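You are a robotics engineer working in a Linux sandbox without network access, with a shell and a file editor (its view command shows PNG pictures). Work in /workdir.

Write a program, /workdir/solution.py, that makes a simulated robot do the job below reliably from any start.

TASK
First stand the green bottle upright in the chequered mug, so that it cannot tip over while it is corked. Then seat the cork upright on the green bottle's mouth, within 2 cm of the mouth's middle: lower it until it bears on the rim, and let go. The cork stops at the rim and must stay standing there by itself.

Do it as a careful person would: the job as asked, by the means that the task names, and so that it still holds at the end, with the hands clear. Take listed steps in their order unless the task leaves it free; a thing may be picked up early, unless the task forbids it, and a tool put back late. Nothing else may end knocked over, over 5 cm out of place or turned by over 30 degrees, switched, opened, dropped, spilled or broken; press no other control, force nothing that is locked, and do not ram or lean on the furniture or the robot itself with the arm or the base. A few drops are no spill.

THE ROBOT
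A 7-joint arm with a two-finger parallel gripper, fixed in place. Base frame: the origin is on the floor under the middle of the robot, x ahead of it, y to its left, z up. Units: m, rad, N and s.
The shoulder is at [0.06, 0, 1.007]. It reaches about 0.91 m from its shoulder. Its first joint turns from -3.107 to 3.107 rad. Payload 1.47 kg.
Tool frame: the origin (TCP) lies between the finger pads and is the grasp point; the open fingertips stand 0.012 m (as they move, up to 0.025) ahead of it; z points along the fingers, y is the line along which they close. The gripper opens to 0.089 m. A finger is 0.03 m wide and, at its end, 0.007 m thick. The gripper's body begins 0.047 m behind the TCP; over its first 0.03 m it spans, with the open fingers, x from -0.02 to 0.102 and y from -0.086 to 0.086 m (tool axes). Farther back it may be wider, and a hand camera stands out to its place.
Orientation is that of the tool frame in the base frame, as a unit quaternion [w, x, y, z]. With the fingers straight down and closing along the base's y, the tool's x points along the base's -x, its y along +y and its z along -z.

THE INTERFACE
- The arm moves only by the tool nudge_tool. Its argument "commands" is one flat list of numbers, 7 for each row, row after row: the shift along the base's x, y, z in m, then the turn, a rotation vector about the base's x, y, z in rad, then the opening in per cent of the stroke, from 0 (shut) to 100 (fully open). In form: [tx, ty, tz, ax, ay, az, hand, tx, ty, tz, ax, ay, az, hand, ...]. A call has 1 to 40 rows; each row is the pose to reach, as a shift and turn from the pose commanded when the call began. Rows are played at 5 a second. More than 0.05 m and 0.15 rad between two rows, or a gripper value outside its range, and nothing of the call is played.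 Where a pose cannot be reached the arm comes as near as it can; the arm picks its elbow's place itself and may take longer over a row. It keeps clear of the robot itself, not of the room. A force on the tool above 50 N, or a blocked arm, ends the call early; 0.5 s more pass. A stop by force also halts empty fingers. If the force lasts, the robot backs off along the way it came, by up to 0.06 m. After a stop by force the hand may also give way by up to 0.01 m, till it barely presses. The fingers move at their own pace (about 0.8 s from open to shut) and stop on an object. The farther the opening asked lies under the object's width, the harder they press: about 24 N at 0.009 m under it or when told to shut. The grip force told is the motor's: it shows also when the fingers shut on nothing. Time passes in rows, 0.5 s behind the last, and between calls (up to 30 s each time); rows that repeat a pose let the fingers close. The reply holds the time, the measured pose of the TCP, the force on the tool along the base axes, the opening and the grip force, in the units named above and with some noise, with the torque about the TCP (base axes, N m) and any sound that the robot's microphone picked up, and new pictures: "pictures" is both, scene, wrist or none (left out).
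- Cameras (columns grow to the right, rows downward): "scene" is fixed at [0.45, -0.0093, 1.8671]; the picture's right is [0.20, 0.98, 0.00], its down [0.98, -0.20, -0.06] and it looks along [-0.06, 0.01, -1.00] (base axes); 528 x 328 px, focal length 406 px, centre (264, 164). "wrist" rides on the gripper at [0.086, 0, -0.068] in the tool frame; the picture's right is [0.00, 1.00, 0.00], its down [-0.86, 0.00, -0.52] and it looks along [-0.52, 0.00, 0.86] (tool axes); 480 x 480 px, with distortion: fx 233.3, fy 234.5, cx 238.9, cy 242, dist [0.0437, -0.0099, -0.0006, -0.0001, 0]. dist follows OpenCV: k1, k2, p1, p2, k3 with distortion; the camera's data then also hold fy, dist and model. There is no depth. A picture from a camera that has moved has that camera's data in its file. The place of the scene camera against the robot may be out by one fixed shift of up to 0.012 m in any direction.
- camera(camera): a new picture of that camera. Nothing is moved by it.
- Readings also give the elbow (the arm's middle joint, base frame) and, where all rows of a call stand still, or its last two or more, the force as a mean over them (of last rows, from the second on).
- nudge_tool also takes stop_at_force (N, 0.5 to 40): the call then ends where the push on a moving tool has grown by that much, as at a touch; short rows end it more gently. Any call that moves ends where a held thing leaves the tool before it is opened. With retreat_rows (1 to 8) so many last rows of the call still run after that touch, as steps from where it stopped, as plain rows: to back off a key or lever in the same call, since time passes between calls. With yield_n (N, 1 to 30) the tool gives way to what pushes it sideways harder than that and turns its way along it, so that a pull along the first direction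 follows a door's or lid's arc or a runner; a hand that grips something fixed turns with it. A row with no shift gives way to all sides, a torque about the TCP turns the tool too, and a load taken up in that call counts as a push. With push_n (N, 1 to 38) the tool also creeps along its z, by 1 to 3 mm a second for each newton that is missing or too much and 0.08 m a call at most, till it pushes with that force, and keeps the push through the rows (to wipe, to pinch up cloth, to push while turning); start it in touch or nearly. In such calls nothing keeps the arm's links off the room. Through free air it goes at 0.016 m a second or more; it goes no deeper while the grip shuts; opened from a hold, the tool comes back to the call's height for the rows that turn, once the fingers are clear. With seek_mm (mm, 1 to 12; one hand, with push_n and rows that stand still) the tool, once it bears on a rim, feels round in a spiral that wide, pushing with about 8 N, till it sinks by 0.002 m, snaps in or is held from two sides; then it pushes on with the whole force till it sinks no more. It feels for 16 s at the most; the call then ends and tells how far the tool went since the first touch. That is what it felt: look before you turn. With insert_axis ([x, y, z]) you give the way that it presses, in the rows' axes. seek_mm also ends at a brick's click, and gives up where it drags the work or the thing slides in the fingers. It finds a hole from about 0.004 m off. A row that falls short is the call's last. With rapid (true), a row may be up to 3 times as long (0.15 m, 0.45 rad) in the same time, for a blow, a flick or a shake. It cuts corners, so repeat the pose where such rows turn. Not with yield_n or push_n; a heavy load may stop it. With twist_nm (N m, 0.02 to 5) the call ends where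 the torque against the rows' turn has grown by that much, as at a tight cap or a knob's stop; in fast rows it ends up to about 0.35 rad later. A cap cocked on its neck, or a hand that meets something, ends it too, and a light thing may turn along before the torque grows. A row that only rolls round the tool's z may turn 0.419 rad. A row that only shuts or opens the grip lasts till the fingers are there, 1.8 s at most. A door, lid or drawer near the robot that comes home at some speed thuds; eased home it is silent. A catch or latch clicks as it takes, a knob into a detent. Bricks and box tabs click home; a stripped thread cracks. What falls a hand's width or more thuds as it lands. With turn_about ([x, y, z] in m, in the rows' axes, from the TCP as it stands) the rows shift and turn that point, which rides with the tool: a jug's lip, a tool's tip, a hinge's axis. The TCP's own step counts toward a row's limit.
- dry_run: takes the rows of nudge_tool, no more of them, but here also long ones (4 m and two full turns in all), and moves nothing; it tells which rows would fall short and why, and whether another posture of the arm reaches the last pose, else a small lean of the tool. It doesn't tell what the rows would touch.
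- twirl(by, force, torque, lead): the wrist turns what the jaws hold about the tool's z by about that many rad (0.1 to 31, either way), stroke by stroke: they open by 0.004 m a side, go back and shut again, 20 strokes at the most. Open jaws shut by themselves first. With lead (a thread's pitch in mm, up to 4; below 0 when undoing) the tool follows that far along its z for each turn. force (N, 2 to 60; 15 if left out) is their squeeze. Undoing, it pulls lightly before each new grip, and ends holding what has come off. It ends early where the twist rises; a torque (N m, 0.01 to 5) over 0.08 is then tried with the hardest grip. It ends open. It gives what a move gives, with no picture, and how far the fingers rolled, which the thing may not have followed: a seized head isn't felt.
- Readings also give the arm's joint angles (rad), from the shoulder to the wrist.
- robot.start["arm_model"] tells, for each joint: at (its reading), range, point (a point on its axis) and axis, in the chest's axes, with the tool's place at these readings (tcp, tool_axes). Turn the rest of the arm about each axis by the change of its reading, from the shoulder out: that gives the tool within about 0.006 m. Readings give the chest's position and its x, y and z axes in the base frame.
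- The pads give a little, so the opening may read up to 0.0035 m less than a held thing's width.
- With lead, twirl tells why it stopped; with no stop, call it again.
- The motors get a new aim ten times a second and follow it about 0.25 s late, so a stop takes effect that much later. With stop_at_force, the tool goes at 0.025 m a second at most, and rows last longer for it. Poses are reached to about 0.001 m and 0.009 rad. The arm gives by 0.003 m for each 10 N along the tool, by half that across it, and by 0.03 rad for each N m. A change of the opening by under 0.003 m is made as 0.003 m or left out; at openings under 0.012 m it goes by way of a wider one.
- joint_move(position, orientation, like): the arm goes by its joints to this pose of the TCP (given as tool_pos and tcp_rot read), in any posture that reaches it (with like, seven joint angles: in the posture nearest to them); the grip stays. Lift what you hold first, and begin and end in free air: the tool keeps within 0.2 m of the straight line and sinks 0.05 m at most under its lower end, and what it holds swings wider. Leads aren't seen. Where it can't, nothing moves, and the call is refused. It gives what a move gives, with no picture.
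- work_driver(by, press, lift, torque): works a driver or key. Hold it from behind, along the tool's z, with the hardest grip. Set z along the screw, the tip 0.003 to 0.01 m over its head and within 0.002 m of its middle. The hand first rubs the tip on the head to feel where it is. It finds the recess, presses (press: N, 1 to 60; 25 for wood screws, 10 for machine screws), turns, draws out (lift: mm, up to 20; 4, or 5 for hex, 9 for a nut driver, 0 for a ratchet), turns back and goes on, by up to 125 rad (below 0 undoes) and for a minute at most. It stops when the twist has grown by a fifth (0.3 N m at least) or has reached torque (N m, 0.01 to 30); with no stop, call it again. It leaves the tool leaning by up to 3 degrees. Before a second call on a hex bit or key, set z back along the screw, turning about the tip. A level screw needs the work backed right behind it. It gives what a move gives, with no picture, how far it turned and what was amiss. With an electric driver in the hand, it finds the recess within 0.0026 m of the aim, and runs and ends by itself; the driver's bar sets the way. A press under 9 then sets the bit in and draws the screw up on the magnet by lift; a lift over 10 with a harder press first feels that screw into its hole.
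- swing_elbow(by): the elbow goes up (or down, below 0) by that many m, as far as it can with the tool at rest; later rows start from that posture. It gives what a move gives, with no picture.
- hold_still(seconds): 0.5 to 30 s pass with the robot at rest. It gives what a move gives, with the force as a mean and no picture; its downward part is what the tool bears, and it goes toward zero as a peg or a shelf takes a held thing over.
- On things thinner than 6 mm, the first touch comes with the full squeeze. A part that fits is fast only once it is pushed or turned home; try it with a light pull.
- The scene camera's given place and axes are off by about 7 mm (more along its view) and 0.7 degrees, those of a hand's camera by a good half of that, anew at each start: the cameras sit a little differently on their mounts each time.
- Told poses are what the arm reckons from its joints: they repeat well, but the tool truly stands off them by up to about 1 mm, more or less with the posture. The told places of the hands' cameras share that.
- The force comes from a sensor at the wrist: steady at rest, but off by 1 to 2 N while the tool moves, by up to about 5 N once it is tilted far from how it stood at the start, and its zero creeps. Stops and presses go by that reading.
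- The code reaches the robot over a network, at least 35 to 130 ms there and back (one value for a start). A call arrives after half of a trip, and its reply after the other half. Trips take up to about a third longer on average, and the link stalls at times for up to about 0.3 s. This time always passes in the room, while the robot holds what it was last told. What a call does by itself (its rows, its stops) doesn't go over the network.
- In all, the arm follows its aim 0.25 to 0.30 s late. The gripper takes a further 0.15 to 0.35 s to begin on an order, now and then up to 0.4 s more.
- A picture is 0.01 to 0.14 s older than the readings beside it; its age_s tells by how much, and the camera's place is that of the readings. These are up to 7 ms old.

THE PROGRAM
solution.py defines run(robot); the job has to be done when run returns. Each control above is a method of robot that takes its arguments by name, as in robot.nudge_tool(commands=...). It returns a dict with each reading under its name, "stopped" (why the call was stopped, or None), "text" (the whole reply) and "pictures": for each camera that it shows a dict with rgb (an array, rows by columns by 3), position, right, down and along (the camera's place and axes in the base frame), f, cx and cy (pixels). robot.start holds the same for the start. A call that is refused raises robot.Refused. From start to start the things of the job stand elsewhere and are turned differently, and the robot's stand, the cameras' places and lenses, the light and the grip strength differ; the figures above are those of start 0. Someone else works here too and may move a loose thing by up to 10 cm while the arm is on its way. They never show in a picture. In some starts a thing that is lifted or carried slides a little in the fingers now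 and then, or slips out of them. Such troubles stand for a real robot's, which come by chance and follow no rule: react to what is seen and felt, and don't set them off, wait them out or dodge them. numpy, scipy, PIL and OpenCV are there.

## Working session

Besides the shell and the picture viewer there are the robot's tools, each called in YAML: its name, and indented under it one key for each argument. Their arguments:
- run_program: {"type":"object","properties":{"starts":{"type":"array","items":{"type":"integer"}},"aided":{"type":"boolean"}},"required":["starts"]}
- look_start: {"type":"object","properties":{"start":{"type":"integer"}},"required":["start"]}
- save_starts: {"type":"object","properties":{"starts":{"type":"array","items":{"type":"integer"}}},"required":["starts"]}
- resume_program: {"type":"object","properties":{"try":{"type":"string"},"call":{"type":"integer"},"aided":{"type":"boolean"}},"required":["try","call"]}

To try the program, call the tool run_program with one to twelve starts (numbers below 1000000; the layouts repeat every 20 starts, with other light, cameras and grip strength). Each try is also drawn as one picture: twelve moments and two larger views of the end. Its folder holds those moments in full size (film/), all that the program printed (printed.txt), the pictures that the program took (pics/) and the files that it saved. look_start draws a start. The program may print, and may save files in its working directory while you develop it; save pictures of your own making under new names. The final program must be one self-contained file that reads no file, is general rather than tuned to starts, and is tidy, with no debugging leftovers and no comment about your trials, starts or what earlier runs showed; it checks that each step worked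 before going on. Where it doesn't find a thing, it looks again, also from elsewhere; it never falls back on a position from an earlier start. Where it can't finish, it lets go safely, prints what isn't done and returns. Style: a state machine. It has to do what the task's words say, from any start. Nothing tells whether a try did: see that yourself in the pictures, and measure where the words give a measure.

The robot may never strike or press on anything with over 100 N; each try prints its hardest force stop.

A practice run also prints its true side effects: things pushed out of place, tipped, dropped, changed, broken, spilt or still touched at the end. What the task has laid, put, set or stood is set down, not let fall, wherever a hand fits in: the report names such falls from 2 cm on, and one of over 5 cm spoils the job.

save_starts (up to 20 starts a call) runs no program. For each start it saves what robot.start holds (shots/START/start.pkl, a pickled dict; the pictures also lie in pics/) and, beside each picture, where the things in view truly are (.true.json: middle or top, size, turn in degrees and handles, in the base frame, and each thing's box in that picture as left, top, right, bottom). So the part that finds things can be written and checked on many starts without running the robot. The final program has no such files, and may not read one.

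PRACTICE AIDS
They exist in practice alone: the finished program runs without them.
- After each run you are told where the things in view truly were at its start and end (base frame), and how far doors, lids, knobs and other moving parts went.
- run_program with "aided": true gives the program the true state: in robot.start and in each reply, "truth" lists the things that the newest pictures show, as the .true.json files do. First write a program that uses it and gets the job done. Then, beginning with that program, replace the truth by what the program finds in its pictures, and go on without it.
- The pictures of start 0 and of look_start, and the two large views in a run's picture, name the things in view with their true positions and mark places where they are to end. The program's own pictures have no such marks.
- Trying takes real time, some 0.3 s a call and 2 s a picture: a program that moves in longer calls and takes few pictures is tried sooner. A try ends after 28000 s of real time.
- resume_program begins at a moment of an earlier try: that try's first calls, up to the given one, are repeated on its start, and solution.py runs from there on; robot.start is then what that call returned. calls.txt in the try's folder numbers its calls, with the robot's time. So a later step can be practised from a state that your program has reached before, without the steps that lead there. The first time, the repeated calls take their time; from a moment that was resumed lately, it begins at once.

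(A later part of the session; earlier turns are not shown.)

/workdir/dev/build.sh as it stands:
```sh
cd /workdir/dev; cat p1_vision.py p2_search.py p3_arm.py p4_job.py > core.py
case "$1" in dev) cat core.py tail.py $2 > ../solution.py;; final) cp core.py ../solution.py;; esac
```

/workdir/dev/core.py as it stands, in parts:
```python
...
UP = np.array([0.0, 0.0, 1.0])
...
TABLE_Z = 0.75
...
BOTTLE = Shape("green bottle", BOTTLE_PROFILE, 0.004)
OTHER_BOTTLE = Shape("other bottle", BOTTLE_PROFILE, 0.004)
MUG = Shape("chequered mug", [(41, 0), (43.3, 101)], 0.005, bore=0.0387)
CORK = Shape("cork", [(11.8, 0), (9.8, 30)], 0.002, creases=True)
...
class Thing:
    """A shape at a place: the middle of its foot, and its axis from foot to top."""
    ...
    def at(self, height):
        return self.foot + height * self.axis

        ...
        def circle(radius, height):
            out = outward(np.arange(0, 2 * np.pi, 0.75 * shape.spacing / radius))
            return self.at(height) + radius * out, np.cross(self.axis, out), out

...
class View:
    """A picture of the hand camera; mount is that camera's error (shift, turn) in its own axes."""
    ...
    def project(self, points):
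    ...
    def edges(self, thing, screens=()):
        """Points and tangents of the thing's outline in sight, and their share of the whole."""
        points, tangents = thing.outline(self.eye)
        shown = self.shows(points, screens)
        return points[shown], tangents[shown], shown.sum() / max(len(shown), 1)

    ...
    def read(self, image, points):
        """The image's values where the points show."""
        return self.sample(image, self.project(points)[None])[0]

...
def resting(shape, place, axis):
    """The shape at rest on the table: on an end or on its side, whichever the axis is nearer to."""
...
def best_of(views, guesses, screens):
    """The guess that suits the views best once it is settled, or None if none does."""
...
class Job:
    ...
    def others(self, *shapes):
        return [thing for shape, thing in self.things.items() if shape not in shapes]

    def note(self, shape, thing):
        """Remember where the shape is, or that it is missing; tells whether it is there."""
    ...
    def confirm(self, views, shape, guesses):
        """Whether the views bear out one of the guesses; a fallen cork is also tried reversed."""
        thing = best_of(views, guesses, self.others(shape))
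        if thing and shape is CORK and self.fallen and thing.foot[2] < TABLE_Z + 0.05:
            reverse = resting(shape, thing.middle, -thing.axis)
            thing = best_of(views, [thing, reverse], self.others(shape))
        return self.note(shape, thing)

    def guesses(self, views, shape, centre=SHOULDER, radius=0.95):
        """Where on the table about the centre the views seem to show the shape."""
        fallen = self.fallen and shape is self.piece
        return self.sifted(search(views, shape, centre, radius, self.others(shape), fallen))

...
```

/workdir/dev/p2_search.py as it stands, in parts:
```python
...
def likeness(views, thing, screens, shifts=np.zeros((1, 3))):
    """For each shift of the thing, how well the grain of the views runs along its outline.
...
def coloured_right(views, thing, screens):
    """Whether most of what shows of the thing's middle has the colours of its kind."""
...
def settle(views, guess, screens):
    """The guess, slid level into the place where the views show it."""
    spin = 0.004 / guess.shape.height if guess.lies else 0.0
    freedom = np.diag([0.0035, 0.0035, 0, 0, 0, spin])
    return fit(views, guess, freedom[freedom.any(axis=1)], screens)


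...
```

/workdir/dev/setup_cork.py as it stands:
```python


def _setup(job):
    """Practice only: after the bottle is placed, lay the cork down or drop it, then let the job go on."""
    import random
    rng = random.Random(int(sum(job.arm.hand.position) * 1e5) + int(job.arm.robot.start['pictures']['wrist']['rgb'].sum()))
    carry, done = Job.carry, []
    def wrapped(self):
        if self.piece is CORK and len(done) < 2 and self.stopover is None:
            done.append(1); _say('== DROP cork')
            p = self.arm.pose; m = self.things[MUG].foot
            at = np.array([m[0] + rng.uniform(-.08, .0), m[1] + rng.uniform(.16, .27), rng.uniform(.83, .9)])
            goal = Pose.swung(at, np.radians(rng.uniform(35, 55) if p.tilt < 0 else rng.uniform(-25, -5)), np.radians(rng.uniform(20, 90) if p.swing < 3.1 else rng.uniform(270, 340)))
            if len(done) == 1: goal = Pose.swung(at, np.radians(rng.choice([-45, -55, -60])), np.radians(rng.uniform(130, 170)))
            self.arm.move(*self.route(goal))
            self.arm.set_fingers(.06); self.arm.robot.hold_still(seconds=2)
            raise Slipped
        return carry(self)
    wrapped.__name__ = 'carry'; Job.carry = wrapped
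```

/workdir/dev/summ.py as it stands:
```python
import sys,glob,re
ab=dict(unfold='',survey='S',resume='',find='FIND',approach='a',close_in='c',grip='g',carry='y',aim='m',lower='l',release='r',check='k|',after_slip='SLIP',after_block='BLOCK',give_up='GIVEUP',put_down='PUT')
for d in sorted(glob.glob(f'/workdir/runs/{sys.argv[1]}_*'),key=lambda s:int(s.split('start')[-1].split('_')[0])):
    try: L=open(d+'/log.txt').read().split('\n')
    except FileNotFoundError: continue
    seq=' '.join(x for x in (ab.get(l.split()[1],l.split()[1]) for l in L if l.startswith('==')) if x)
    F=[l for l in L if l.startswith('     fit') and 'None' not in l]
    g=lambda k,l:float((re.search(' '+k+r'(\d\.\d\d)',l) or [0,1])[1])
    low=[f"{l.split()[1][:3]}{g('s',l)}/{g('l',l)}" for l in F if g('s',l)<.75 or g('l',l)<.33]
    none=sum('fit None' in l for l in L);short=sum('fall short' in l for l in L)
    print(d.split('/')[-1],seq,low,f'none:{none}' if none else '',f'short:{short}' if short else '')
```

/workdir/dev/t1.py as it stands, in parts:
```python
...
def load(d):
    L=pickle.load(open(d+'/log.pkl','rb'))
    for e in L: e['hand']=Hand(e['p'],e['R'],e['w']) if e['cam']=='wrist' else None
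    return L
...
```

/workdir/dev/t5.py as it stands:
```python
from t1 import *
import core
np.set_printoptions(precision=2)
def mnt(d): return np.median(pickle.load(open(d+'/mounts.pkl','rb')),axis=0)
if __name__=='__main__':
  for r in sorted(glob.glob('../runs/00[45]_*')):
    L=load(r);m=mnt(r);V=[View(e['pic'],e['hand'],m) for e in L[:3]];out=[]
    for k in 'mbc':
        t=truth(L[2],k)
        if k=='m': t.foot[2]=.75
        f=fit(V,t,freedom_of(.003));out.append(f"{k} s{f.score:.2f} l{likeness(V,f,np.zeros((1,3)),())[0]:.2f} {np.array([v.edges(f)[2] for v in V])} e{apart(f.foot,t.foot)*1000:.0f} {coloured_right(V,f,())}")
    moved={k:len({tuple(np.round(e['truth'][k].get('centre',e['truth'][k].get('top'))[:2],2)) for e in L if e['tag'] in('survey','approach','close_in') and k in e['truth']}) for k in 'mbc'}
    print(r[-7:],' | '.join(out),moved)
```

```bash
cd /workdir/dev; python3 - <<'E'
s=open('p4_job.py').read()
a=s.index('''        thing = best_of(views, guesses, self.others(shape))
        if thing and shape is CORK''');b=s.index('    def guesses(')
s=s[:a]+'''        if shape is CORK and self.fallen:
            guesses = guesses + [resting(shape, guess.middle, -guess.axis) for guess in guesses
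                                 if guess.foot[2] < TABLE_Z + 0.05]
        return self.note(shape, best_of(views, guesses, self.others(shape)))

'''+s[b:]
open('p4_job.py','w').write(s)
E
sh build.sh dev setup_cork.py; awk 'length>100' core.py; python3 -c "import core"
```

```text
(no output)
```

run_program:
  starts: [187,156,191,192,193,195,197,198]
  aided: true

```text
start 187: the program ran to its end; ended at 179 s after 101 calls; force stops 0; side effects: none; picture: runs/017_start187/film.png
truly, at the start (base frame, m): deposit bottle middle [0.538, -0.259, 0.862], turned 40.0 degrees; table mug top [0.58, 0.01, 0.758], turned -75.0 degrees; bottle cork middle [0.5, 0.3, 0.765], turned -90.0 degrees
truly, at the end (base frame, m): deposit bottle middle [0.58, 0.01, 0.87], turned 70.0 degrees; bottle cork middle [0.579, 0.01, 0.998], turned 67.0 degrees; chequered mug middle [0.585, -0.008, 0.802], turned -75.0 degrees; place mat middle [0.546, 0.023, 0.751], turned -90.0 degrees
The cork has slipped out of the fingers.
The cork has slipped out of the fingers.
The green bottle stands in the mug and the cork stands on its mouth.

start 156: the program ran to its end; ended at 199 s after 128 calls; force stops 0; side effects: none; picture: runs/017_start156/film.png
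truly, at the start (base frame, m): deposit bottle middle [0.726, -0.268, 0.862], turned -129.0 degrees; table mug top [0.58, 0.01, 0.758], turned -75.0 degrees; bottle cork middle [0.5, 0.3, 0.765], turned -90.0 degrees
truly, at the end (base frame, m): deposit bottle middle [0.577, 0.006, 0.87], turned -106.0 degrees; bottle cork middle [0.579, 0.007, 0.998], turned 1.0 degrees; chequered mug middle [0.585, -0.008, 0.802], turned -75.0 degrees; place mat middle [0.546, 0.023, 0.751], turned -90.0 degrees
The cork has slipped out of the fingers.
The cork has slipped out of the fingers.
The green bottle stands in the mug and the cork stands on its mouth.

start 191: the program ran to its end; ended at 174 s after 101 calls; force stops 0; side effects: none; picture: runs/017_start191/film.png
truly, at the start (base frame, m): deposit bottle middle [0.54, -0.242, 0.862], turned 112.0 degrees; table mug top [0.58, 0.11, 0.758], turned -75.0 degrees; bottle cork middle [0.5, 0.4, 0.765], turned -90.0 degrees; chequered mug middle [0.585, 0.092, 0.802], turned -75.0 degrees; place mat middle [0.546, 0.123, 0.751], turned -90.0 degrees
truly, at the end (base frame, m): deposit bottle middle [0.581, 0.111, 0.87], turned 151.0 degrees; bottle cork middle [0.579, 0.109, 0.998], turned 102.0 degrees; chequered mug middle [0.585, 0.092, 0.802], turned -75.0 degrees; place mat middle [0.546, 0.123, 0.751], turned -90.0 degrees
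The cork has slipped out of the fingers.
The cork has slipped out of the fingers.
The green bottle stands in the mug and the cork stands on its mouth.

start 192: the program ran to its end; ended at 232 s after 131 calls; force stops 0; side effects: none; picture: runs/017_start192/film.png
truly, at the start (base frame, m): deposit bottle middle [0.794, -0.12, 0.862], turned -149.0 degrees; table mug top [0.58, 0.11, 0.758], turned -75.0 degrees; bottle cork middle [0.5, 0.4, 0.765], turned -90.0 degrees; chequered mug middle [0.585, 0.092, 0.802], turned -75.0 degrees
truly, at the end (base frame, m): deposit bottle middle [0.58, 0.108, 0.87], turned -128.0 degrees; bottle cork middle [0.575, 0.11, 0.998], turned 47.0 degrees; chequered mug middle [0.585, 0.092, 0.802], turned -75.0 degrees; place mat middle [0.546, 0.124, 0.751], turned -90.0 degrees
The cork has slipped out of the fingers.
The cork has slipped out of the fingers.
The green bottle stands in the mug and the cork stands on its mouth.

start 193: the program ran to its end; ended at 282 s after 170 calls; force stops 0; side effects: none; picture: runs/017_start193/film.png
truly, at the start (base frame, m): deposit bottle middle [0.543, -0.352, 0.862], turned 62.0 degrees; table mug top [0.63, 0.06, 0.758], turned -75.0 degrees; bottle cork middle [0.55, 0.35, 0.765], turned -90.0 degrees
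truly, at the end (base frame, m): deposit bottle middle [0.63, 0.058, 0.87], turned 101.0 degrees; bottle cork middle [0.632, 0.058, 0.998], turned -32.0 degrees; chequered mug middle [0.635, 0.042, 0.802], turned -75.0 degrees; place mat middle [0.596, 0.074, 0.751], turned -90.0 degrees
The cork has slipped out of the fingers.
The cork has slipped out of the fingers.
The green bottle stands in the mug and the cork stands on its mouth.

start 195: the program ran to its end; ended at 182 s after 101 calls; force stops 0; side effects: none; picture: runs/017_start195/film.png
truly, at the start (base frame, m): deposit bottle middle [0.499, -0.326, 0.862], turned 78.0 degrees; table mug top [0.58, 0.06, 0.758], turned -75.0 degrees; bottle cork middle [0.5, 0.35, 0.765], turned -90.0 degrees
truly, at the end (base frame, m): deposit bottle middle [0.58, 0.06, 0.87], turned 121.0 degrees; bottle cork middle [0.579, 0.061, 0.998], turned -98.0 degrees; chequered mug middle [0.585, 0.042, 0.802], turned -75.0 degrees; place mat middle [0.546, 0.074, 0.751], turned -90.0 degrees
The cork has slipped out of the fingers.
The cork has slipped out of the fingers.
The green bottle stands in the mug and the cork stands on its mouth.

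start 197: the program ran to its end; ended at 201 s after 118 calls; force stops 0; side effects: none; picture: runs/017_start197/film.png
truly, at the start (base frame, m): deposit bottle middle [0.708, -0.365, 0.862], turned -90.0 degrees; table mug top [0.63, 0.01, 0.758], turned -75.0 degrees; bottle cork middle [0.55, 0.3, 0.765], turned -90.0 degrees
truly, at the end (base frame, m): deposit bottle middle [0.634, 0.011, 0.87], turned -52.0 degrees; bottle cork middle [0.632, 0.009, 0.998], turned 166.0 degrees; chequered mug middle [0.635, -0.008, 0.802], turned -75.0 degrees; place mat middle [0.596, 0.023, 0.751], turned -90.0 degrees
The cork has slipped out of the fingers.
The cork has slipped out of the fingers.
The green bottle stands in the mug and the cork stands on its mouth.

start 198: the program ran to its end; ended at 189 s after 103 calls; force stops 0; side effects: none; picture: runs/017_start198/film.png
truly, at the start (base frame, m): deposit bottle middle [0.574, -0.383, 0.862], turned 73.0 degrees; table mug top [0.58, 0.06, 0.758], turned -75.0 degrees; bottle cork middle [0.5, 0.35, 0.765], turned -90.0 degrees
truly, at the end (base frame, m): deposit bottle middle [0.58, 0.059, 0.87], turned 116.0 degrees; bottle cork middle [0.579, 0.059, 0.998], turned -176.0 degrees; chequered mug middle [0.585, 0.042, 0.802], turned -75.0 degrees; place mat middle [0.546, 0.073, 0.751], turned -90.0 degrees
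The cork has slipped out of the fingers.
The cork has slipped out of the fingers.
The green bottle stands in the mug and the cork stands on its mouth.
```

```bash
cd /workdir/dev; python3 summ.py 017; cat setup_bottle.py; sh build.sh dev setup_bottle.py
```

```text
017_start156 S a c g y m l r k| a c g DROP SLIP FIND a c g DROP SLIP FIND a c g y m l r k| FIND a c g y m l r k| [] none:1 
017_start187 S a c g y m l r k| a c g DROP SLIP FIND a c g DROP SLIP FIND a c g y m l r k| []  
017_start191 S a c g y m l r k| a c g DROP SLIP FIND a c g DROP SLIP FIND a c g y m m l r k| ['cor0.83/0.32']  
017_start192 S a c g y m l r k| a c g y m l r k| a c g DROP SLIP FIND a a c g DROP SLIP FIND a c g y m l r k| []  
017_start193 S a c g y m l r k| a c g DROP SLIP FIND a c g DROP SLIP FIND a c g y m m l r a FIND a c g y m l r k| FIND a c g y m l r k| [] none:2 
017_start195 S a c g y m l r k| a c g DROP SLIP FIND a c g DROP SLIP FIND a c g y m l r k| []  
017_start197 S a c g l r a c c g y m l r k| a a c g DROP SLIP FIND a c g DROP SLIP FIND a c g y m l r k| ['cor0.89/0.32']  
017_start198 S a c g y m l r k| a c g DROP SLIP FIND a c g DROP SLIP FIND a c g y m l r k| []  


def _setup(job):
    """Practice only: let the bottle fall over once, then let the job go on."""
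    import random
    rng = random.Random(int(job.arm.robot.start['pictures']['wrist']['rgb'].sum()))
    carry, done = Job.carry, []
    def wrapped(self):
        if self.piece is BOTTLE and not done:
            done.append(1); _say('== DROP bottle')
            m = self.things[MUG].foot
            swing = rng.choice([.3, 1.0, 1.8, 2.5, 3.2, 4.0, 4.8, 5.6])
            c = np.array([.56, m[1] - .26, .775]); d = level(bearing(c) + swing)
            up = holding(self.held, c - .11 * d, swing)
            up = Pose(up.position, bearing(c) + swing, up.tilt)
            self.arm.move(*self.route(up.raised(1.1)), up)
            p = Pose(up.position, up.heading, up.tilt - .5); p = p.shifted(c - .11 * d - p.position - p.axes @ self.held.foot)
            self.arm.move(p)
            self.arm.set_fingers(.088); self.arm.move(self.arm.pose.shifted(.08 * UP)); self.arm.robot.hold_still(seconds=3)
            raise Slipped
        return carry(self)
    wrapped.__name__ = 'carry'; Job.carry = wrapped
```

```bash
cd /workdir/dev; cut -c1-150 ../runs/017_start192/log.txt | grep -v dry | sed -n '1,110p'; cut -c1-150 ../runs/017_start193/log.txt | grep -v dry | grep -B14 -A2 "fit None"
```

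```text
== unfold green bottle
  #1 joint_move t2.6 [0.4361, 0.1369, 1.1495] w0.0888 F[0.2, 0.0, 0.1] q[ 0.3 -0.2  0.   1.7  0.   1.6  2.6]  
  #2 nudge_tool t3.8 [0.4359, 0.1368, 1.1498] w0.0888 F[0.2, -0.1, 0.1] q[ 0.3 -0.2  0.   1.7  0.   1.6  2.6]  
== survey green bottle
  #3 shot 0 b[0.794, -0.12, 0.862]0 m[0.58, 0.11, 0.758] c[0.5, 0.4, 0.765]0
  #4 nudge_tool t6.3 [0.4511, -0.0834, 1.1501] w0.0888 F[0.1, -0.4, 0.1] q[ 0.  -0.2 -0.2  1.8 -0.   1.6  2.7]  
  #5 shot 1 b[0.794, -0.12, 0.862]0 m[0.58, 0.11, 0.758] c[0.5, 0.4, 0.765]0
  #6 nudge_tool t8.8 [0.3424, -0.2826, 1.1502] w0.0888 F[0.0, 0.1, 0.1] q[-0.2 -0.3 -0.5  1.7 -0.1  1.6  2.8]  
  #7 shot 2 b[0.794, -0.12, 0.862]0 m[0.58, 0.11, 0.758] c[0.5, 0.4, 0.765]0
     search chequered mug 0.95 False 3 8 1.3s
     fit ed mug [0.5822 0.1087 0.75  ] ax[0. 0. 1.] s0.94 l0.61 d [6.2 0.7 0. ]
     search green bottle 0.95 False 3 5 0.2s
     fit bottle [ 0.7974 -0.1215  0.75  ] ax[0. 0. 1.] s1.00 l0.72 d [ 2.4 -1.5  0. ]
     search other bottle 0.95 False 3 8 1.3s
     fit bottle [0.754  0.4011 0.75  ] ax[0. 0. 1.] s1.00 l0.69 d [4.  2.1 0. ]
     search cork 0.95 False 3 8 1.1s
     fit cork [0.5015 0.3992 0.75  ] ax[0. 0. 1.] s1.00 l0.45 d [0.5 0.2 0. ]
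== resume green bottle
== approach green bottle
  #9 nudge_tool t18.0 [0.7322, -0.1443, 1.0431] w0.0888 F[0.7, -0.1, -1.0] q[-0.1  0.3 -0.3  1.7  1.1  0.6  1.8]  
  #10 shot 3 b[0.794, -0.12, 0.862]0 m[0.58, 0.11, 0.758] c[0.5, 0.4, 0.765]0
     fit bottle [ 0.7948 -0.1214  0.75  ] ax[0. 0. 1.] s0.98 l0.68 d [-2.6  0.1  0. ]
== close_in green bottle
  #11 nudge_tool t23.5 [0.7944, -0.1214, 0.9503] w0.0888 F[0.5, -0.3, -1.2] q[-0.   0.6 -0.2  1.5  1.3  0.5  1.6]  
  #12 shot 4 b[0.794, -0.12, 0.862]0 m[0.58, 0.11, 0.758] c[0.5, 0.4, 0.765]0
     fit bottle [ 0.7934 -0.1217  0.75  ] ax[0. 0. 1.] s0.96 l0.74 d [-1.4 -0.3  0. ]
== grip green bottle
  #13 nudge_tool t26.0 [0.7943, -0.1212, 0.9505] w0.0273 F[0.5, -0.1, -0.9] q[-0.   0.6 -0.2  1.5  1.3  0.5  1.6]  
  #14 nudge_tool t27.4 [0.7943, -0.1209, 0.9806] w0.0273 F[0.9, -0.3, -3.9] q[-0.   0.6 -0.3  1.5  1.2  0.6  1.7]  
  #15 shot 5 b[0.794, -0.119, 0.892]1 m[0.58, 0.11, 0.758] c[0.5, 0.4, 0.765]0
     fit bottle [ 0.154  -0.0007  0.1288] ax[-0.763  0.001 -0.646] s0.94 inhand d [ 0.2 -0.7  0.2]
== carry green bottle
  #17 nudge_tool t30.9 [0.6093, 0.0149, 1.0918] w0.0273 F[0.6, -0.6, -3.3] q[ 0.1 -0.2 -0.3  2.1  0.9  0.7  1.7]  
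  #18 shot 6 b[0.608, 0.016, 1.004]0 m[0.58, 0.11, 0.758] c[0.5, 0.4, 0.765]0
     fit bottle [ 0.1539 -0.0001  0.1291] ax[-0.762  0.001 -0.647] s0.96 inhand d [-0.   0.6  0.3]
== aim green bottle
  #19 nudge_tool t33.2 [0.5829, 0.1096, 1.0671] w0.0273 F[1.0, -0.8, -3.1] q[ 0.2 -0.2 -0.1  2.3  1.   0.5  1.8]  
  #20 shot 7 b[0.581, 0.11, 0.979]0 m[0.58, 0.11, 0.758] c[0.5, 0.4, 0.765]0
     fit bottle [ 0.1542 -0.0004  0.1292] ax[-0.76   0.002 -0.65 ] s0.91 inhand d [ 0.3 -0.3  0. ]
== lower green bottle
  #21 nudge_tool t38.0 [0.5833, 0.1095, 0.9707] w0.0273 F[1.1, -0.7, -3.0] q[ 0.3 -0.1 -0.1  2.4  1.4  0.4  1.4]  
  #22 nudge_tool t40.3 [0.5836, 0.1093, 0.9586] w0.0273 F[0.6, -0.4, -3.1] q[ 0.3 -0.1 -0.1  2.3  1.4  0.4  1.3] stopped in row 8: the force on the to
  #23 shot 8 b[0.582, 0.11, 0.871]0 m[0.58, 0.11, 0.758] c[0.5, 0.4, 0.765]0
     fit bottle [0.1538 0.0004 0.1291] ax[-0.761 -0.001 -0.649] s0.96 inhand d [-0.4  0.8 -0.1]
     fit ed mug [0.5849 0.1092 0.75  ] ax[0. 0. 1.] s0.83 l0.54 d [2.7 0.5 0. ]
== release green bottle
  #24 nudge_tool t42.4 [0.5837, 0.1094, 0.9587] w0.0624 F[0.8, -0.5, -0.8] q[ 0.3 -0.1 -0.1  2.3  1.4  0.4  1.3]  
  #25 nudge_tool t44.1 [0.5453, 0.0781, 1.001] w0.0624 F[0.7, -0.6, -1.0] q[ 0.2 -0.3 -0.1  2.5  1.2  0.5  1.5]  
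  #26 nudge_tool t45.9 [0.5457, 0.0778, 1.0011] w0.0885 F[0.8, -0.5, -0.8] q[ 0.2 -0.3 -0.1  2.5  1.2  0.5  1.5]  
== check green bottle
  #27 shot 9 b[0.582, 0.11, 0.87]0 m[0.58, 0.11, 0.758] c[0.5, 0.4, 0.765]0
  #28 nudge_tool t49.0 [0.4279, 0.0764, 1.1002] w0.0885 F[0.6, 0.0, 0.0] q[-0.1 -0.4  0.2  2.   0.1  1.5  2.6]  
  #29 shot 10 b[0.582, 0.11, 0.87]0 m[0.58, 0.11, 0.758] c[0.5, 0.4, 0.765]0
     fit bottle [0.5815 0.109  0.758 ] ax[0. 0. 1.] s0.98 l0.77 d [-0.6  0.   0. ]
     fit ed mug [0.5696 0.1042 0.75  ] ax[0. 0. 1.] s0.80 l0.47 d [-15.2  -5.1   0. ]
== approach green bottle
  #31 nudge_tool t51.5 [0.5628, 0.0934, 1.0196] w0.0885 F[0.2, -0.4, -0.3] q[-0.1 -0.1  0.2  2.1  0.3  0.8  2.4]  
  #32 shot 11 b[0.582, 0.11, 0.87]0 m[0.58, 0.11, 0.758] c[0.5, 0.4, 0.765]0
     fit bottle [0.582  0.1089 0.758 ] ax[0. 0. 1.] s1.00 l0.75 d [ 0.5 -0.1  0. ]
== close_in green bottle
  #33 nudge_tool t55.1 [0.5818, 0.1094, 0.958] w0.0885 F[0.5, -0.2, -0.6] q[-0.1  0.   0.2  2.2  0.3  0.7  2.4]  
  #34 shot 12 b[0.582, 0.11, 0.87]0 m[0.58, 0.11, 0.758] c[0.5, 0.4, 0.765]0
     fit bottle [0.5831 0.1102 0.758 ] ax[0. 0. 1.] s0.98 l0.72 d [1.1 1.3 0. ]
== grip green bottle
  #35 nudge_tool t57.5 [0.5817, 0.1093, 0.958] w0.0279 F[0.5, -0.7, -0.2] q[-0.1  0.   0.2  2.2  0.3  0.7  2.4]  
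  #36 nudge_tool t58.9 [0.5814, 0.1087, 0.988] w0.0279 F[0.7, -0.5, -3.0] q[-0.1 -0.   0.2  2.1  0.3  0.7  2.4]  
  #37 shot 13 b[0.581, 0.11, 0.901]0 m[0.58, 0.11, 0.758] c[0.5, 0.4, 0.765]0
     fit bottle [ 0.0745 -0.0005  0.1854] ax[-0.376  0.001 -0.927] s0.97 inhand d [ 1.2 -0.5 -0.7]
== carry green bottle
  #39 nudge_tool t61.4 [0.5956, 0.0095, 1.0912] w0.0279 F[0.3, -0.3, -3.1] q[-0.2 -0.   0.1  1.8  0.3  1.1  2.3]  
  #40 shot 14 b[0.596, 0.011, 1.004]1 m[0.58, 0.11, 0.758] c[0.5, 0.4, 0.765]0
     fit bottle [ 0.0738 -0.0012  0.1859] ax[-0.373  0.007 -0.928] s0.96 inhand d [-0.7 -0.7  0.6]
     fit ed mug [0.5797 0.1088 0.75  ] ax[0. 0. 1.] s0.96 l0.63 d [10.   4.6  0. ]
== aim green bottle
  #41 nudge_tool t64.2 [0.5773, 0.1089, 1.0653] w0.0279 F[0.7, -0.6, -2.9] q[-0.1 -0.1  0.2  2.   0.3  0.9  2.4]  
  #42 shot 15 b[0.577, 0.11, 0.978]0 m[0.58, 0.11, 0.758] c[0.5, 0.4, 0.765]0
     fit bottle [ 0.0743 -0.0015  0.1857] ax[-0.372  0.009 -0.928] s0.94 inhand d [ 0.5 -0.3 -0.2]
     fit ed mug [0.5801 0.1079 0.75  ] ax[0. 0. 1.] s0.98 l0.71 d [ 0.5 -0.8  0. ]
== lower green bottle
  #43 nudge_tool t69.1 [0.5799, 0.1091, 0.9699] w0.0279 F[0.7, -0.4, -3.1] q[-0.1 -0.   0.2  2.2  0.3  0.7  2.4]  
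  #44 nudge_tool t71.4 [0.5796, 0.1076, 0.958] w0.0279 F[0.7, -0.2, -2.7] q[-0.1  0.   0.2  2.2  0.3  0.7  2.4] stopped in row 9: the force on the too
  #45 shot 16 b[0.579, 0.109, 0.871]0 m[0.58, 0.11, 0.758] c[0.5, 0.4, 0.765]0
     fit bottle [ 0.0744 -0.0008  0.1857] ax[-0.374  0.005 -0.927] s1.00 inhand d [0.1 0.6 0. ]
     fit ed mug [0.5802 0.1082 0.75  ] ax[0. 0. 1.] s0.81 l0.64 d [0.1 0.3 0. ]
== release green bottle
  #46 nudge_tool t73.5 [0.5789, 0.108, 0.958] w0.0633 F[0.5, -0.4, -0.2] q[-0.1  0.   0.2  2.2  0.3  0.7  2.4]  
  #47 nudge_tool t75.2 [0.5603, 0.0921, 1.0186] w0.0633 F[0.5, -0.5, -0.5] q[-0.1 -0.1  0.2  2.1  0.3  0.8  2.4]  
  #48 nudge_tool t77.0 [0.5607, 0.0925, 1.0179] w0.0888 F[0.6, -0.3, -0.3] q[-0.1 -0.1  0.2  2.1  0.3  0.8  2.4]  
== check green bottle
  #49 shot 17 b[0.579, 0.108, 0.87]0 m[0.58, 0.11, 0.758] c[0.5, 0.4, 0.765]0
  #50 nudge_tool t79.3 [0.4232, 0.0755, 1.1007] w0.0888 F[0.2, -0.1, -0.1] q[-0.1 -0.4  0.2  2.   0.1  1.5  2.6]  
  #51 shot 18 b[0.579, 0.108, 0.87]0 m[0.58, 0.11, 0.758] c[0.5, 0.4, 0.765]0
     fit bottle [0.5795 0.107  0.758 ] ax[0. 0. 1.] s0.99 l0.83 d [-0.8 -0.7  0. ]
     fit ed mug [0.5815 0.107  0.75  ] ax[0. 0. 1.] s0.88 l0.48 d [ 1.3 -1.2  0. ]
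== resume cork
== approach cork
  #53 nudge_tool t84.1 [0.496, 0.3838, 0.8289] w0.0888 F[0.4, -0.6, -0.1] q[0.3 0.4 0.4 2.1 0.  0.4 2.5]  
  #54 shot 19 b[0.579, 0.108, 0.87]0 m[0.58, 0.11, 0.758] c[0.5, 0.4, 0.765]0
     fit cork [0.5011 0.3991 0.75  ] ax[0. 0. 1.] s1.00 l0.72 d [-0.4 -0.1  0. ]
== close_in cork
  #55 nudge_tool t87.0 [0.5018, 0.3992, 0.7856] w0.0888 F[0.5, -0.4, -0.2] q[ 0.3  0.6  0.4  2.  -0.   0.3  2.6]  
  #56 shot 20 b[0.579, 0.108, 0.87]0 m[0.58, 0.11, 0.758] c[0.5, 0.4, 0.765]0
     fit cork [0.5011 0.3988 0.75  ] ax[0. 0. 1.] s0.98 l0.64 d [ 0.1 -0.3  0. ]
== grip cork
  #57 nudge_tool t89.5 [0.5017, 0.3991, 0.7857] w0.0225 F[0.7, -0.5, -0.1] q[ 0.3  0.6  0.4  2.  -0.   0.3  2.6]  
  #58 nudge_tool t90.8 [0.5014, 0.3993, 0.8161] w0.0225 F[0.6, -0.2, 0.0] q[0.3 0.5 0.4 2.  0.  0.4 2.5]  
  #59 shot 21 b[0.579, 0.108, 0.87]0 m[0.58, 0.11, 0.758] c[0.5, 0.4, 0.796]1
     fit cork [0.0122 0.0003 0.0344] ax[-0.375 -0.001 -0.927] s0.97 inhand d [-0.4  0.3  1. ]
== DROP cork
  #60 nudge_tool t96.7 [0.5268, 0.3382, 1.0272] w0.0225 F[0.2, 0.1, 0.0] q[ 0.4  0.4  0.5  1.4 -0.5  1.5  1.8]  
     fit cork [-0.0092 -0.0003  0.0037] ax[0.343 0.016 0.939] s0.95 inhand d [ 1.1 -0.4 -0.6]
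== lower cork
  #96 nudge_tool t168.9 [0.5403, 0.2207, 0.7749] w0.0231 F[0.0, 0.8, 0.6] q[ 0.9  0.9 -0.1  1.6 -1.   1.5  2.5] stopped in row 9: the force on the too
  #97 shot 29 b[0.63, 0.058, 0.87]0 m[0.63, 0.06, 0.758] c[0.546, 0.207, 0.765]91
     fit cork [-0.009  -0.0005  0.0034] ax[0.339 0.016 0.941] s0.88 inhand d [ 0.2 -0.2 -0.4]
== release cork
  #98 nudge_tool t170.9 [0.5403, 0.2207, 0.7749] w0.0576 F[0.0, 0.8, 0.0] q[ 0.9  0.9 -0.1  1.6 -1.   1.5  2.5]  
  #99 nudge_tool t172.7 [0.5148, 0.276, 0.7971] w0.0576 F[0.4, 0.8, -0.3] q[ 1.   0.9 -0.1  1.5 -0.9  1.6  2.5]  
  #100 nudge_tool t174.5 [0.5149, 0.2759, 0.7971] w0.0888 F[0.2, 0.8, -0.7] q[ 1.   0.9 -0.1  1.5 -0.9  1.6  2.5]  
== approach cork
  #101 nudge_tool t177.7 [0.5007, 0.2569, 1.1504] w0.0888 F[-0.5, 0.6, -0.4] q[ 1.1  0.4 -0.1  1.4 -1.   2.   2. ]  
  #102 joint_move t182.4 [0.4504, 0.1564, 1.1499] w0.0888 F[-0.7, 0.4, 0.1] q[ 0.6 -0.2 -0.2  1.7 -0.   1.6 -1.6]  
  #104 nudge_tool t185.9 [0.5504, 0.1963, 0.8234] w0.0888 F[-0.2, 0.1, 0.4] q[ 0.5  0.4 -0.1  2.   0.2  0.8 -1.8]  
  #105 shot 30 b[0.63, 0.058, 0.87]0 m[0.63, 0.06, 0.758] c[0.513, 0.146, 0.763]94
     fit None cork
== find cork
  #106 nudge_tool t189.5 [0.5114, 0.1825, 1.15] w0.0888 F[-0.2, 0.3, -0.4] q[ 0.5  0.1 -0.1  1.4  0.1  1.6 -1.6]  
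--
     fit bottle [0.6322 0.0587 0.758 ] ax[0. 0. 1.] s1.00 l0.68 d [0.7 0.3 0. ]
== lower cork
  #133 nudge_tool t238.5 [0.6151, 0.0474, 1.0188] w0.0207 F[-1.0, 0.1, 0.0] q[-0.1 -0.1  0.1  2.3  1.5  0.5  1.3] stopped in row 11: the force on the 
  #134 shot 39 b[0.63, 0.058, 0.87]0 m[0.63, 0.06, 0.758] c[0.631, 0.058, 0.998]2
     fit cork [ 0.0189 -0.0002  0.0358] ax[-0.85   0.029 -0.526] s0.96 inhand d [ 0.7  0.3 -0.6]
     fit bottle [0.6324 0.0594 0.758 ] ax[0. 0. 1.] s1.00 l0.77 d [0.3 0.8 0. ]
== release cork
  #135 nudge_tool t240.2 [0.6152, 0.0474, 1.0188] w0.0555 F[-0.8, 0.1, -0.7] q[-0.1 -0.1  0.1  2.3  1.5  0.5  1.3]  
  #136 nudge_tool t242.0 [0.5694, 0.0171, 1.0541] w0.0555 F[-1.1, 0.4, -0.6] q[-0.1 -0.3  0.   2.4  1.3  0.6  1.5]  
  #137 nudge_tool t243.8 [0.5695, 0.0171, 1.0541] w0.0885 F[-1.1, 0.0, -0.8] q[-0.1 -0.3  0.   2.4  1.3  0.6  1.5]  
== check cork
  #138 shot 40 b[0.63, 0.058, 0.87]0 m[0.63, 0.06, 0.758] c[0.631, 0.058, 0.998]0
  #139 nudge_tool t247.1 [0.4481, 0.0397, 1.1008] w0.0888 F[0.0, 0.1, -0.1] q[-0.4 -0.3  0.4  2.   0.1  1.5  2.5]  
  #140 shot 41 b[0.63, 0.058, 0.87]0 m[0.63, 0.06, 0.758] c[0.631, 0.058, 0.998]0
     fit None cork
== find cork
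  #142 nudge_tool t249.5 [0.542, 0.2017, 1.0992] w0.0888 F[-0.3, 0.6, -0.1] q[-0.1  0.2  0.6  1.5 -0.1  1.5  2.7]  
```

```bash
cd /workdir/dev; cat ov.py; cat > t31.py <<'E'
from t5 import *
S={s.name:s for s in (MUG,BOTTLE,OTHER_BOTTLE,CORK)}
ims=[]
def draw(e,v,things,sc):
    im=cv2.resize(e['pic']['rgb'],None,fx=1,fy=1).copy()
    for t,col in things:
        p,_,_=v.edges(t,sc)
        for x,y in v.project(p): cv2.circle(im,(int(round(x)),int(round(y))),0,col,-1)
    return im
for r,idx in (('../runs/017_start193',(40,41)),('../runs/016_start156',(54,55))):
    L=load(r);m=mnt(r);V=[View(L[i]['pic'],L[i]['hand'],m) for i in idx]
    T={k:Thing(S[k],*x) for k,x in L[idx[1]]['things'].items()};sc=[t for k,t in T.items() if k!='cork']
    for vs in (V,V[:1],V[1:]):
        t=settle(vs,T['cork'],sc);print(r,len(vs),t.foot*1000,t.score,likeness(vs,t,sc),coloured_right(vs,t,sc),[v.edges(t,sc)[2] for v in vs])
    for i,v in zip(idx,V):
        spots=t.at(.03*np.array([.42,.55,.68])[:,None]);print(v.read(v.colour,spots).round(2).tolist())
        ims.append(draw(L[i],v,[(t,(255,0,255))],sc))
r='../runs/017_start192';L=load(r);m=mnt(r)
for i in (9,10):
    v=View(L[i]['pic'],L[i]['hand'],m);T={k:Thing(S[k],*x) for k,x in L[i]['things'].items()};sc=[T['green bottle']]
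    ims.append(draw(L[i],v,[(Thing(MUG,np.array([.58,.11,.75]),UP),(0,255,0)),(Thing(MUG,np.array([.5696,.1042,.75]),UP),(255,0,255))],sc))
cv2.imwrite('z.png',np.vstack([np.hstack(ims[0::2]),np.hstack(ims[1::2])])[...,::-1])
E
python3 t31.py; grep -h -A6 "== check green" ../runs/01[2-7]_*/log.txt | grep "ed mug" | awk '{print $0}' | sed 's/.*ax\[0. 0. 1.\]//' | sort -k1 | head -70
```

```text
from t5 import *
def draw(e,m,things,scale=2,crop=(120,40,360,440)):
    v=View(e['pic'],e['hand'],m);im=cv2.resize(e['pic']['rgb'][:,:,::-1],None,fx=scale,fy=scale,interpolation=cv2.INTER_CUBIC)
    im=(255*(im/255.)**.7).astype(np.uint8)
    for t,c in things:
        for p in v.project(v.edges(t)[0]): cv2.circle(im,tuple(int(round((x+.5)*scale-.5)) for x in p),1,c,-1)
    x0,y0,x1,y1=[k*scale for k in crop];return im[y0:y1,x0:x1]
if __name__=='__main__':
    r='../runs/008_start55';L=load(r);m=mnt(r)
    e=L[11];t=truth(e,'b');w=Thing(BOTTLE,np.array([.5993,-.1669,.7806]),np.array([-.071,-.004,.997]))
    cv2.imwrite('z.png',np.hstack([draw(e,m,[],3,(160,40,320,360)),draw(e,m,[(t,(0,0,255))],3,(160,40,320,360)),draw(e,m,[(w,(255,255,0))],3,(160,40,320,360))]))
../runs/017_start193 2 [632.44  58.84 983.  ] 0.9357142857142857 [0.24] True [np.float64(0.693069306930693), np.float64(0.6862745098039216)]
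../runs/017_start193 1 [633.22  59.5  983.  ] 0.9571428571428572 [0.14] True [np.float64(0.693069306930693)]
../runs/017_start193 1 [632.82  58.78 983.  ] 0.9 [0.36] True [np.float64(0.6862745098039216)]
[[5.429999828338623, 5.159999847412109, 4.809999942779541], [5.429999828338623, 5.170000076293945, 4.829999923706055], [5.46999979019165, 5.210000038146973, 4.869999885559082]]
[[5.489999771118164, 5.210000038146973, 4.869999885559082], [5.519999980926514, 5.25, 4.920000076293945], [5.519999980926514, 5.260000228881836, 4.929999828338623]]
../runs/016_start156 2 [581.9   -3.93 983.  ] 0.8835616438356164 [0.21] True [np.float64(0.71), np.float64(0.7058823529411765)]
../runs/016_start156 1 [580.99  -4.78 983.  ] 0.8854166666666666 [0.16] True [np.float64(0.79)]
../runs/016_start156 1 [580.74  -3.66 983.  ] 0.9605263157894737 [0.5] True [np.float64(0.7549019607843137)]
[[5.349999904632568, 5.139999866485596, 4.78000020980835], [5.360000133514404, 5.170000076293945, 4.800000190734863], [5.389999866485596, 5.190000057220459, 4.829999923706055]]
[[5.630000114440918, 5.420000076293945, 5.050000190734863], [5.619999885559082, 5.389999866485596, 5.019999980926514], [5.619999885559082, 5.400000095367432, 5.019999980926514]]
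 s0.80 l0.47 d [-15.2  -5.1   0. ]
 s0.86 l0.69 d [-0.3 -0.7  0. ]
 s0.87 l0.64 d [-4.2 -1.   0. ]
 s0.88 l0.48 d [ 1.3 -1.2  0. ]
 s0.89 l0.44 d [ 0.6 -0.3  0. ]
 s0.89 l0.47 d [-1.  -0.8  0. ]
 s0.89 l0.62 d [-0.5  1.   0. ]
 s0.89 l0.63 d [-0.8  1.1  0. ]
 s0.90 l0.49 d [-1.1  1.   0. ]
 s0.90 l0.50 d [ 1.5 -1.5  0. ]
 s0.90 l0.50 d [2.2 1.5 0. ]
 s0.91 l0.49 d [ 1.2 -1.   0. ]
 s0.91 l0.49 d [-0.7  1.3  0. ]
 s0.91 l0.61 d [-0.8 -1.4  0. ]
 s0.92 l0.40 d [-0.8 -1.5  0. ]
 s0.92 l0.48 d [-1.1 -1.   0. ]
 s0.92 l0.50 d [ 2.1 -0.3  0. ]
 s0.92 l0.67 d [-1.  -0.2  0. ]
 s0.92 l0.68 d [-2.6 -0.7  0. ]
 s0.92 l0.71 d [-0.9  1.2  0. ]
 s0.92 l0.71 d [-1.2 -0.7  0. ]
 s0.93 l0.65 d [-3.5 -0.2  0. ]
 s0.94 l0.45 d [ 0.3 -0.8  0. ]
 s0.94 l0.46 d [0.3 1.  0. ]
 s0.94 l0.47 d [-0.4 -0.9  0. ]
 s0.94 l0.47 d [0.7 1.1 0. ]
 s0.94 l0.48 d [ 2.1 -1.2  0. ]
 s0.94 l0.49 d [-0.1  0.1  0. ]
 s0.94 l0.52 d [-0.6 -1.3  0. ]
 s0.94 l0.64 d [-0.4  1.3  0. ]
 s0.94 l0.70 d [-2.1  1.7  0. ]
 s0.95 l0.50 d [ 1.4 -1.8  0. ]
 s0.96 l0.45 d [-0.2 -3.2  0. ]
 s0.96 l0.48 d [ 0.9 -0.8  0. ]
 s0.96 l0.50 d [ 0.3 -0.7  0. ]
 s0.96 l0.68 d [-1.1  0.2  0. ]
 s0.97 l0.50 d [ 0.9 -0.7  0. ]
 s0.97 l0.71 d [-0.7 -2.5  0. ]
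 s0.97 l0.71 d [-2.2  2.9  0. ]
 s0.98 l0.51 d [2.1 1.5 0. ]
 s0.98 l0.52 d [ 2.  -3.4  0. ]
 s0.98 l0.69 d [-1.7  0.6  0. ]
 s0.98 l0.70 d [-1.8  1.2  0. ]
 s0.98 l0.70 d [-1.8 -0.7  0. ]
 s0.98 l0.71 d [-2.   1.1  0. ]
 s0.98 l0.73 d [-2.9  1.3  0. ]
 s0.99 l0.50 d [4.  0.1 0. ]
 s0.99 l0.67 d [-0.8  1.2  0. ]
 s0.99 l0.69 d [-1.   1.3  0. ]
 s1.00 l0.68 d [0.4 3.5 0. ]
 s1.00 l0.73 d [-0.3  1.   0. ]
```

View /workdir/dev/z.png

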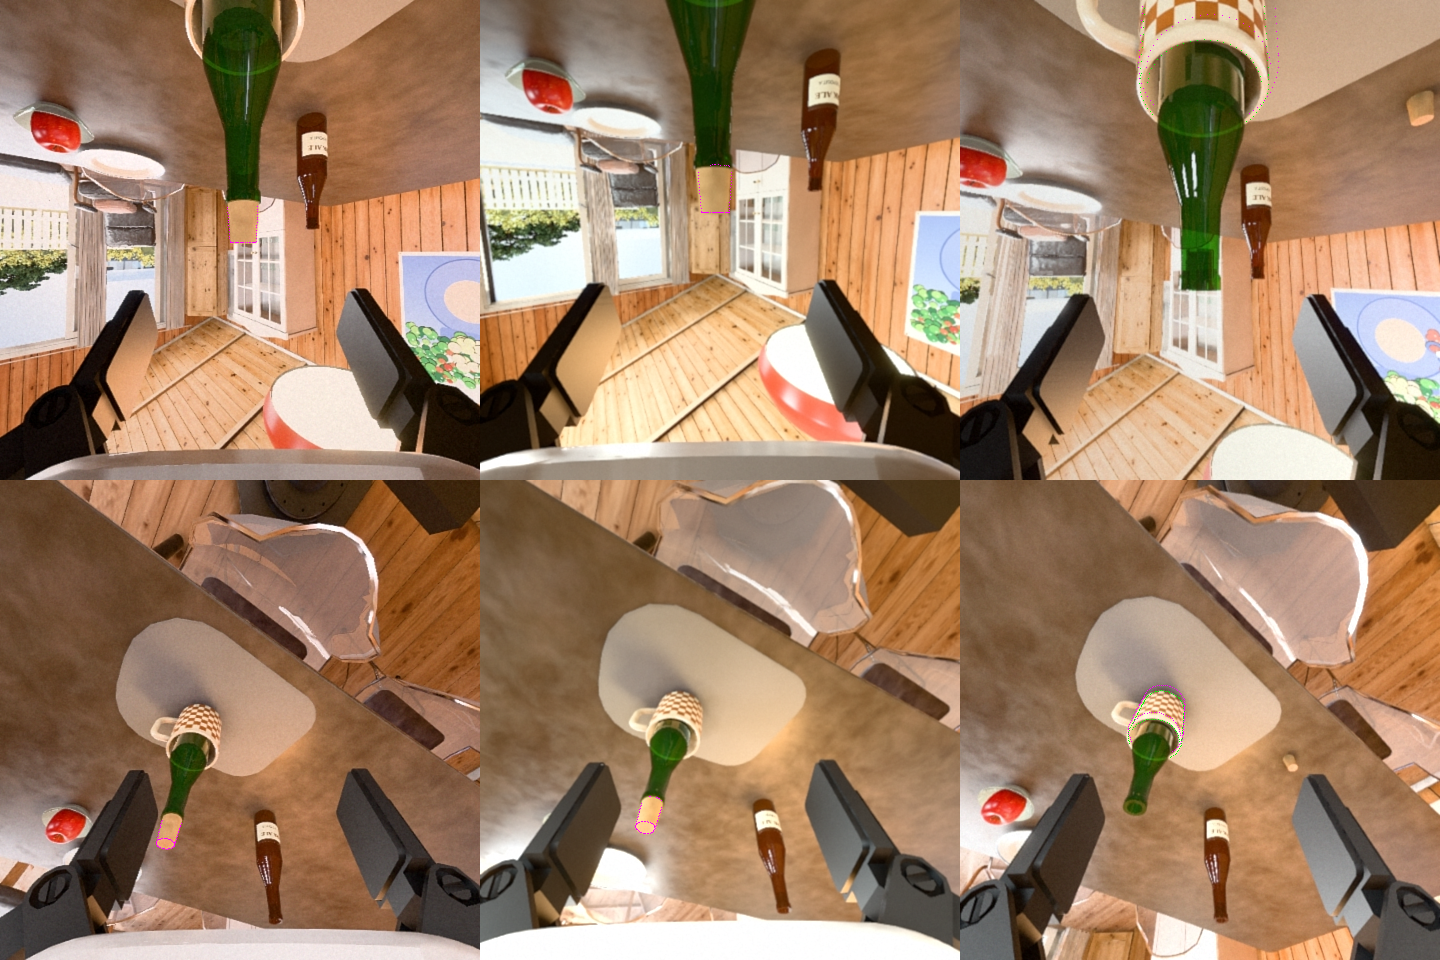

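```bash
cd /workdir/dev; cat > t32.py <<'E'
from t5 import *
S={s.name:s for s in (MUG,BOTTLE,OTHER_BOTTLE,CORK)}
ims=[]
for r in ('../runs/017_start193','../runs/016_start156','../runs/017_start156'):
    L=load(r);m=mnt(r)
    i=[k for k in range(len(L)-3) if L[k]['tag']=='check' and L[k+1]['tag']=='find'][-1]
    idx=(i+1,i+2,i+3);V=[View(L[k]['pic'],L[k]['hand'],m) for k in idx]
    T={k:Thing(S[k],*x) for k,x in L[i]['things'].items()}
    for name in ('cork','green bottle','chequered mug'):
        sc=[t for k,t in T.items() if k!=name]
        for sel in ((0,),(1,),(2,),(0,1),(1,2),(0,2)):
            vs=[V[k] for k in sel];t=settle(vs,T[name],sc);print(r[8:],name,sel,t.foot*1000,round(t.score,2),likeness(vs,t,sc),[round(float(v.edges(t,sc)[2]),2) for v in vs])
    print(L[i]['truth']['c']['centre'],L[i]['truth']['b']['centre'],L[i]['truth']['m']['top'])
    ims.append(np.hstack([L[k]['pic']['rgb'] for k in idx]))
cv2.imwrite('z.png',np.vstack(ims[:2])[...,::-1])
E
python3 t32.py
```

```text
017_start193 cork (0,) [631.78  59.32 983.  ] 1.0 [0.] [0.11]
017_start193 cork (1,) [633.1   58.77 983.  ] 1.0 [0.41] [0.69]
017_start193 cork (2,) [631.42  58.27 983.  ] 0.0 [0.] [0.0]
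017_start193 cork (0, 1) [632.97  58.71 983.  ] 1.0 [0.43] [0.13, 0.69]
017_start193 cork (1, 2) [633.1   58.77 983.  ] 1.0 [0.41] [0.69, 0.0]
017_start193 cork (0, 2) [631.78  59.32 983.  ] 1.0 [0.] [0.11, 0.0]
017_start193 green bottle (0,) [631.41  57.94 758.  ] 0.98 [0.63] [0.36]
017_start193 green bottle (1,) [631.79  57.59 758.  ] 0.97 [0.68] [0.37]
017_start193 green bottle (2,) [631.65  56.62 758.  ] 1.0 [0.66] [0.35]
017_start193 green bottle (0, 1) [631.8   57.64 758.  ] 0.97 [0.74] [0.36, 0.37]
017_start193 green bottle (1, 2) [632.29  57.62 758.  ] 0.98 [0.77] [0.37, 0.35]
017_start193 green bottle (0, 2) [632.18  57.38 758.  ] 0.99 [0.73] [0.36, 0.36]
017_start193 chequered mug (0,) [630.58  59.93 750.  ] 0.98 [0.66] [0.86]
017_start193 chequered mug (1,) [633.2   58.49 750.  ] 0.96 [0.47] [0.86]
017_start193 chequered mug (2,) [631.62  59.99 750.  ] 0.96 [0.54] [0.86]
017_start193 chequered mug (0, 1) [631.27  59.22 750.  ] 0.92 [0.63] [0.87, 0.86]
017_start193 chequered mug (1, 2) [632.43  59.05 750.  ] 0.95 [0.56] [0.86, 0.86]
017_start193 chequered mug (0, 2) [630.93  59.84 750.  ] 0.97 [0.66] [0.87, 0.86]
[0.631, 0.058, 0.998] [0.63, 0.058, 0.87] [0.63, 0.06, 0.758]
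016_start156 cork (0,) [581.8   -3.81 983.  ] 1.0 [0.13] [0.17]
016_start156 cork (1,) [582.92  -3.21 983.  ] 0.96 [0.45] [0.69]
016_start156 cork (2,) [580.9  -3.6 983. ] 0.85 [0.37] [0.53]
016_start156 cork (0, 1) [581.64  -3.59 983.  ] 0.97 [0.41] [0.14, 0.71]
016_start156 cork (1, 2) [581.23  -3.44 983.  ] 0.91 [0.51] [0.75, 0.48]
016_start156 cork (0, 2) [581.25  -3.39 983.  ] 0.89 [0.41] [0.19, 0.48]
016_start156 green bottle (0,) [581.42  -4.58 758.  ] 0.98 [0.69] [0.38]
016_start156 green bottle (1,) [580.45  -3.93 758.  ] 1.0 [0.7] [0.39]
016_start156 green bottle (2,) [579.81  -5.88 758.  ] 0.98 [0.7] [0.4]
016_start156 green bottle (0, 1) [580.92  -4.06 758.  ] 0.99 [0.78] [0.38, 0.38]
016_start156 green bottle (1, 2) [581.07  -4.   758.  ] 1.0 [0.79] [0.38, 0.4]
016_start156 green bottle (0, 2) [581.12  -4.36 758.  ] 1.0 [0.77] [0.38, 0.39]
016_start156 chequered mug (0,) [583.18  -0.21 750.  ] 0.9 [0.7] [0.87]
016_start156 chequered mug (1,) [585.29  -1.97 750.  ] 0.88 [0.49] [0.86]
016_start156 chequered mug (2,) [585.1   -2.32 750.  ] 0.86 [0.53] [0.86]
016_start156 chequered mug (0, 1) [583.61  -0.75 750.  ] 0.92 [0.66] [0.87, 0.86]
016_start156 chequered mug (1, 2) [585.04  -2.05 750.  ] 0.87 [0.57] [0.86, 0.87]
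016_start156 chequered mug (0, 2) [583.35  -0.72 750.  ] 0.92 [0.7] [0.88, 0.87]
[0.58, -0.005, 0.998] [0.579, -0.005, 0.87] [0.582, -0.001, 0.758]
017_start156 cork (0,) [580.07   7.01 983.  ] 1.0 [0.07] [0.12]
017_start156 cork (1,) [579.13   6.91 983.  ] 0.95 [0.45] [0.69]
017_start156 cork (2,) [577.49   5.88 983.  ] 0.85 [0.4] [0.6]
017_start156 cork (0, 1) [579.82   7.18 983.  ] 0.95 [0.47] [0.14, 0.69]
017_start156 cork (1, 2) [577.94   6.48 983.  ] 0.91 [0.53] [0.75, 0.55]
017_start156 cork (0, 2) [579.1    7.64 983.  ] 0.85 [0.26] [0.18, 0.48]
017_start156 green bottle (0,) [579.73   6.79 758.  ] 1.0 [0.68] [0.38]
017_start156 green bottle (1,) [576.94   6.81 758.  ] 0.97 [0.7] [0.39]
017_start156 green bottle (2,) [576.8    4.64 758.  ] 0.98 [0.7] [0.39]
017_start156 green bottle (0, 1) [579.31   7.11 758.  ] 0.99 [0.77] [0.38, 0.38]
017_start156 green bottle (1, 2) [578.19   6.78 758.  ] 0.99 [0.79] [0.39, 0.38]
017_start156 green bottle (0, 2) [579.08   7.21 758.  ] 0.99 [0.77] [0.38, 0.37]
017_start156 chequered mug (0,) [581.86  10.71 750.  ] 0.93 [0.7] [0.88]
017_start156 chequered mug (1,) [582.65   8.44 750.  ] 0.9 [0.49] [0.86]
017_start156 chequered mug (2,) [582.18   8.39 750.  ] 0.87 [0.55] [0.87]
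017_start156 chequered mug (0, 1) [581.98  10.12 750.  ] 0.89 [0.67] [0.88, 0.86]
017_start156 chequered mug (1, 2) [582.61   8.38 750.  ] 0.87 [0.57] [0.86, 0.87]
017_start156 chequered mug (0, 2) [581.9    9.92 750.  ] 0.89 [0.69] [0.88, 0.87]
[0.578, 0.006, 0.998] [0.577, 0.006, 0.87] [0.58, 0.01, 0.758]
```

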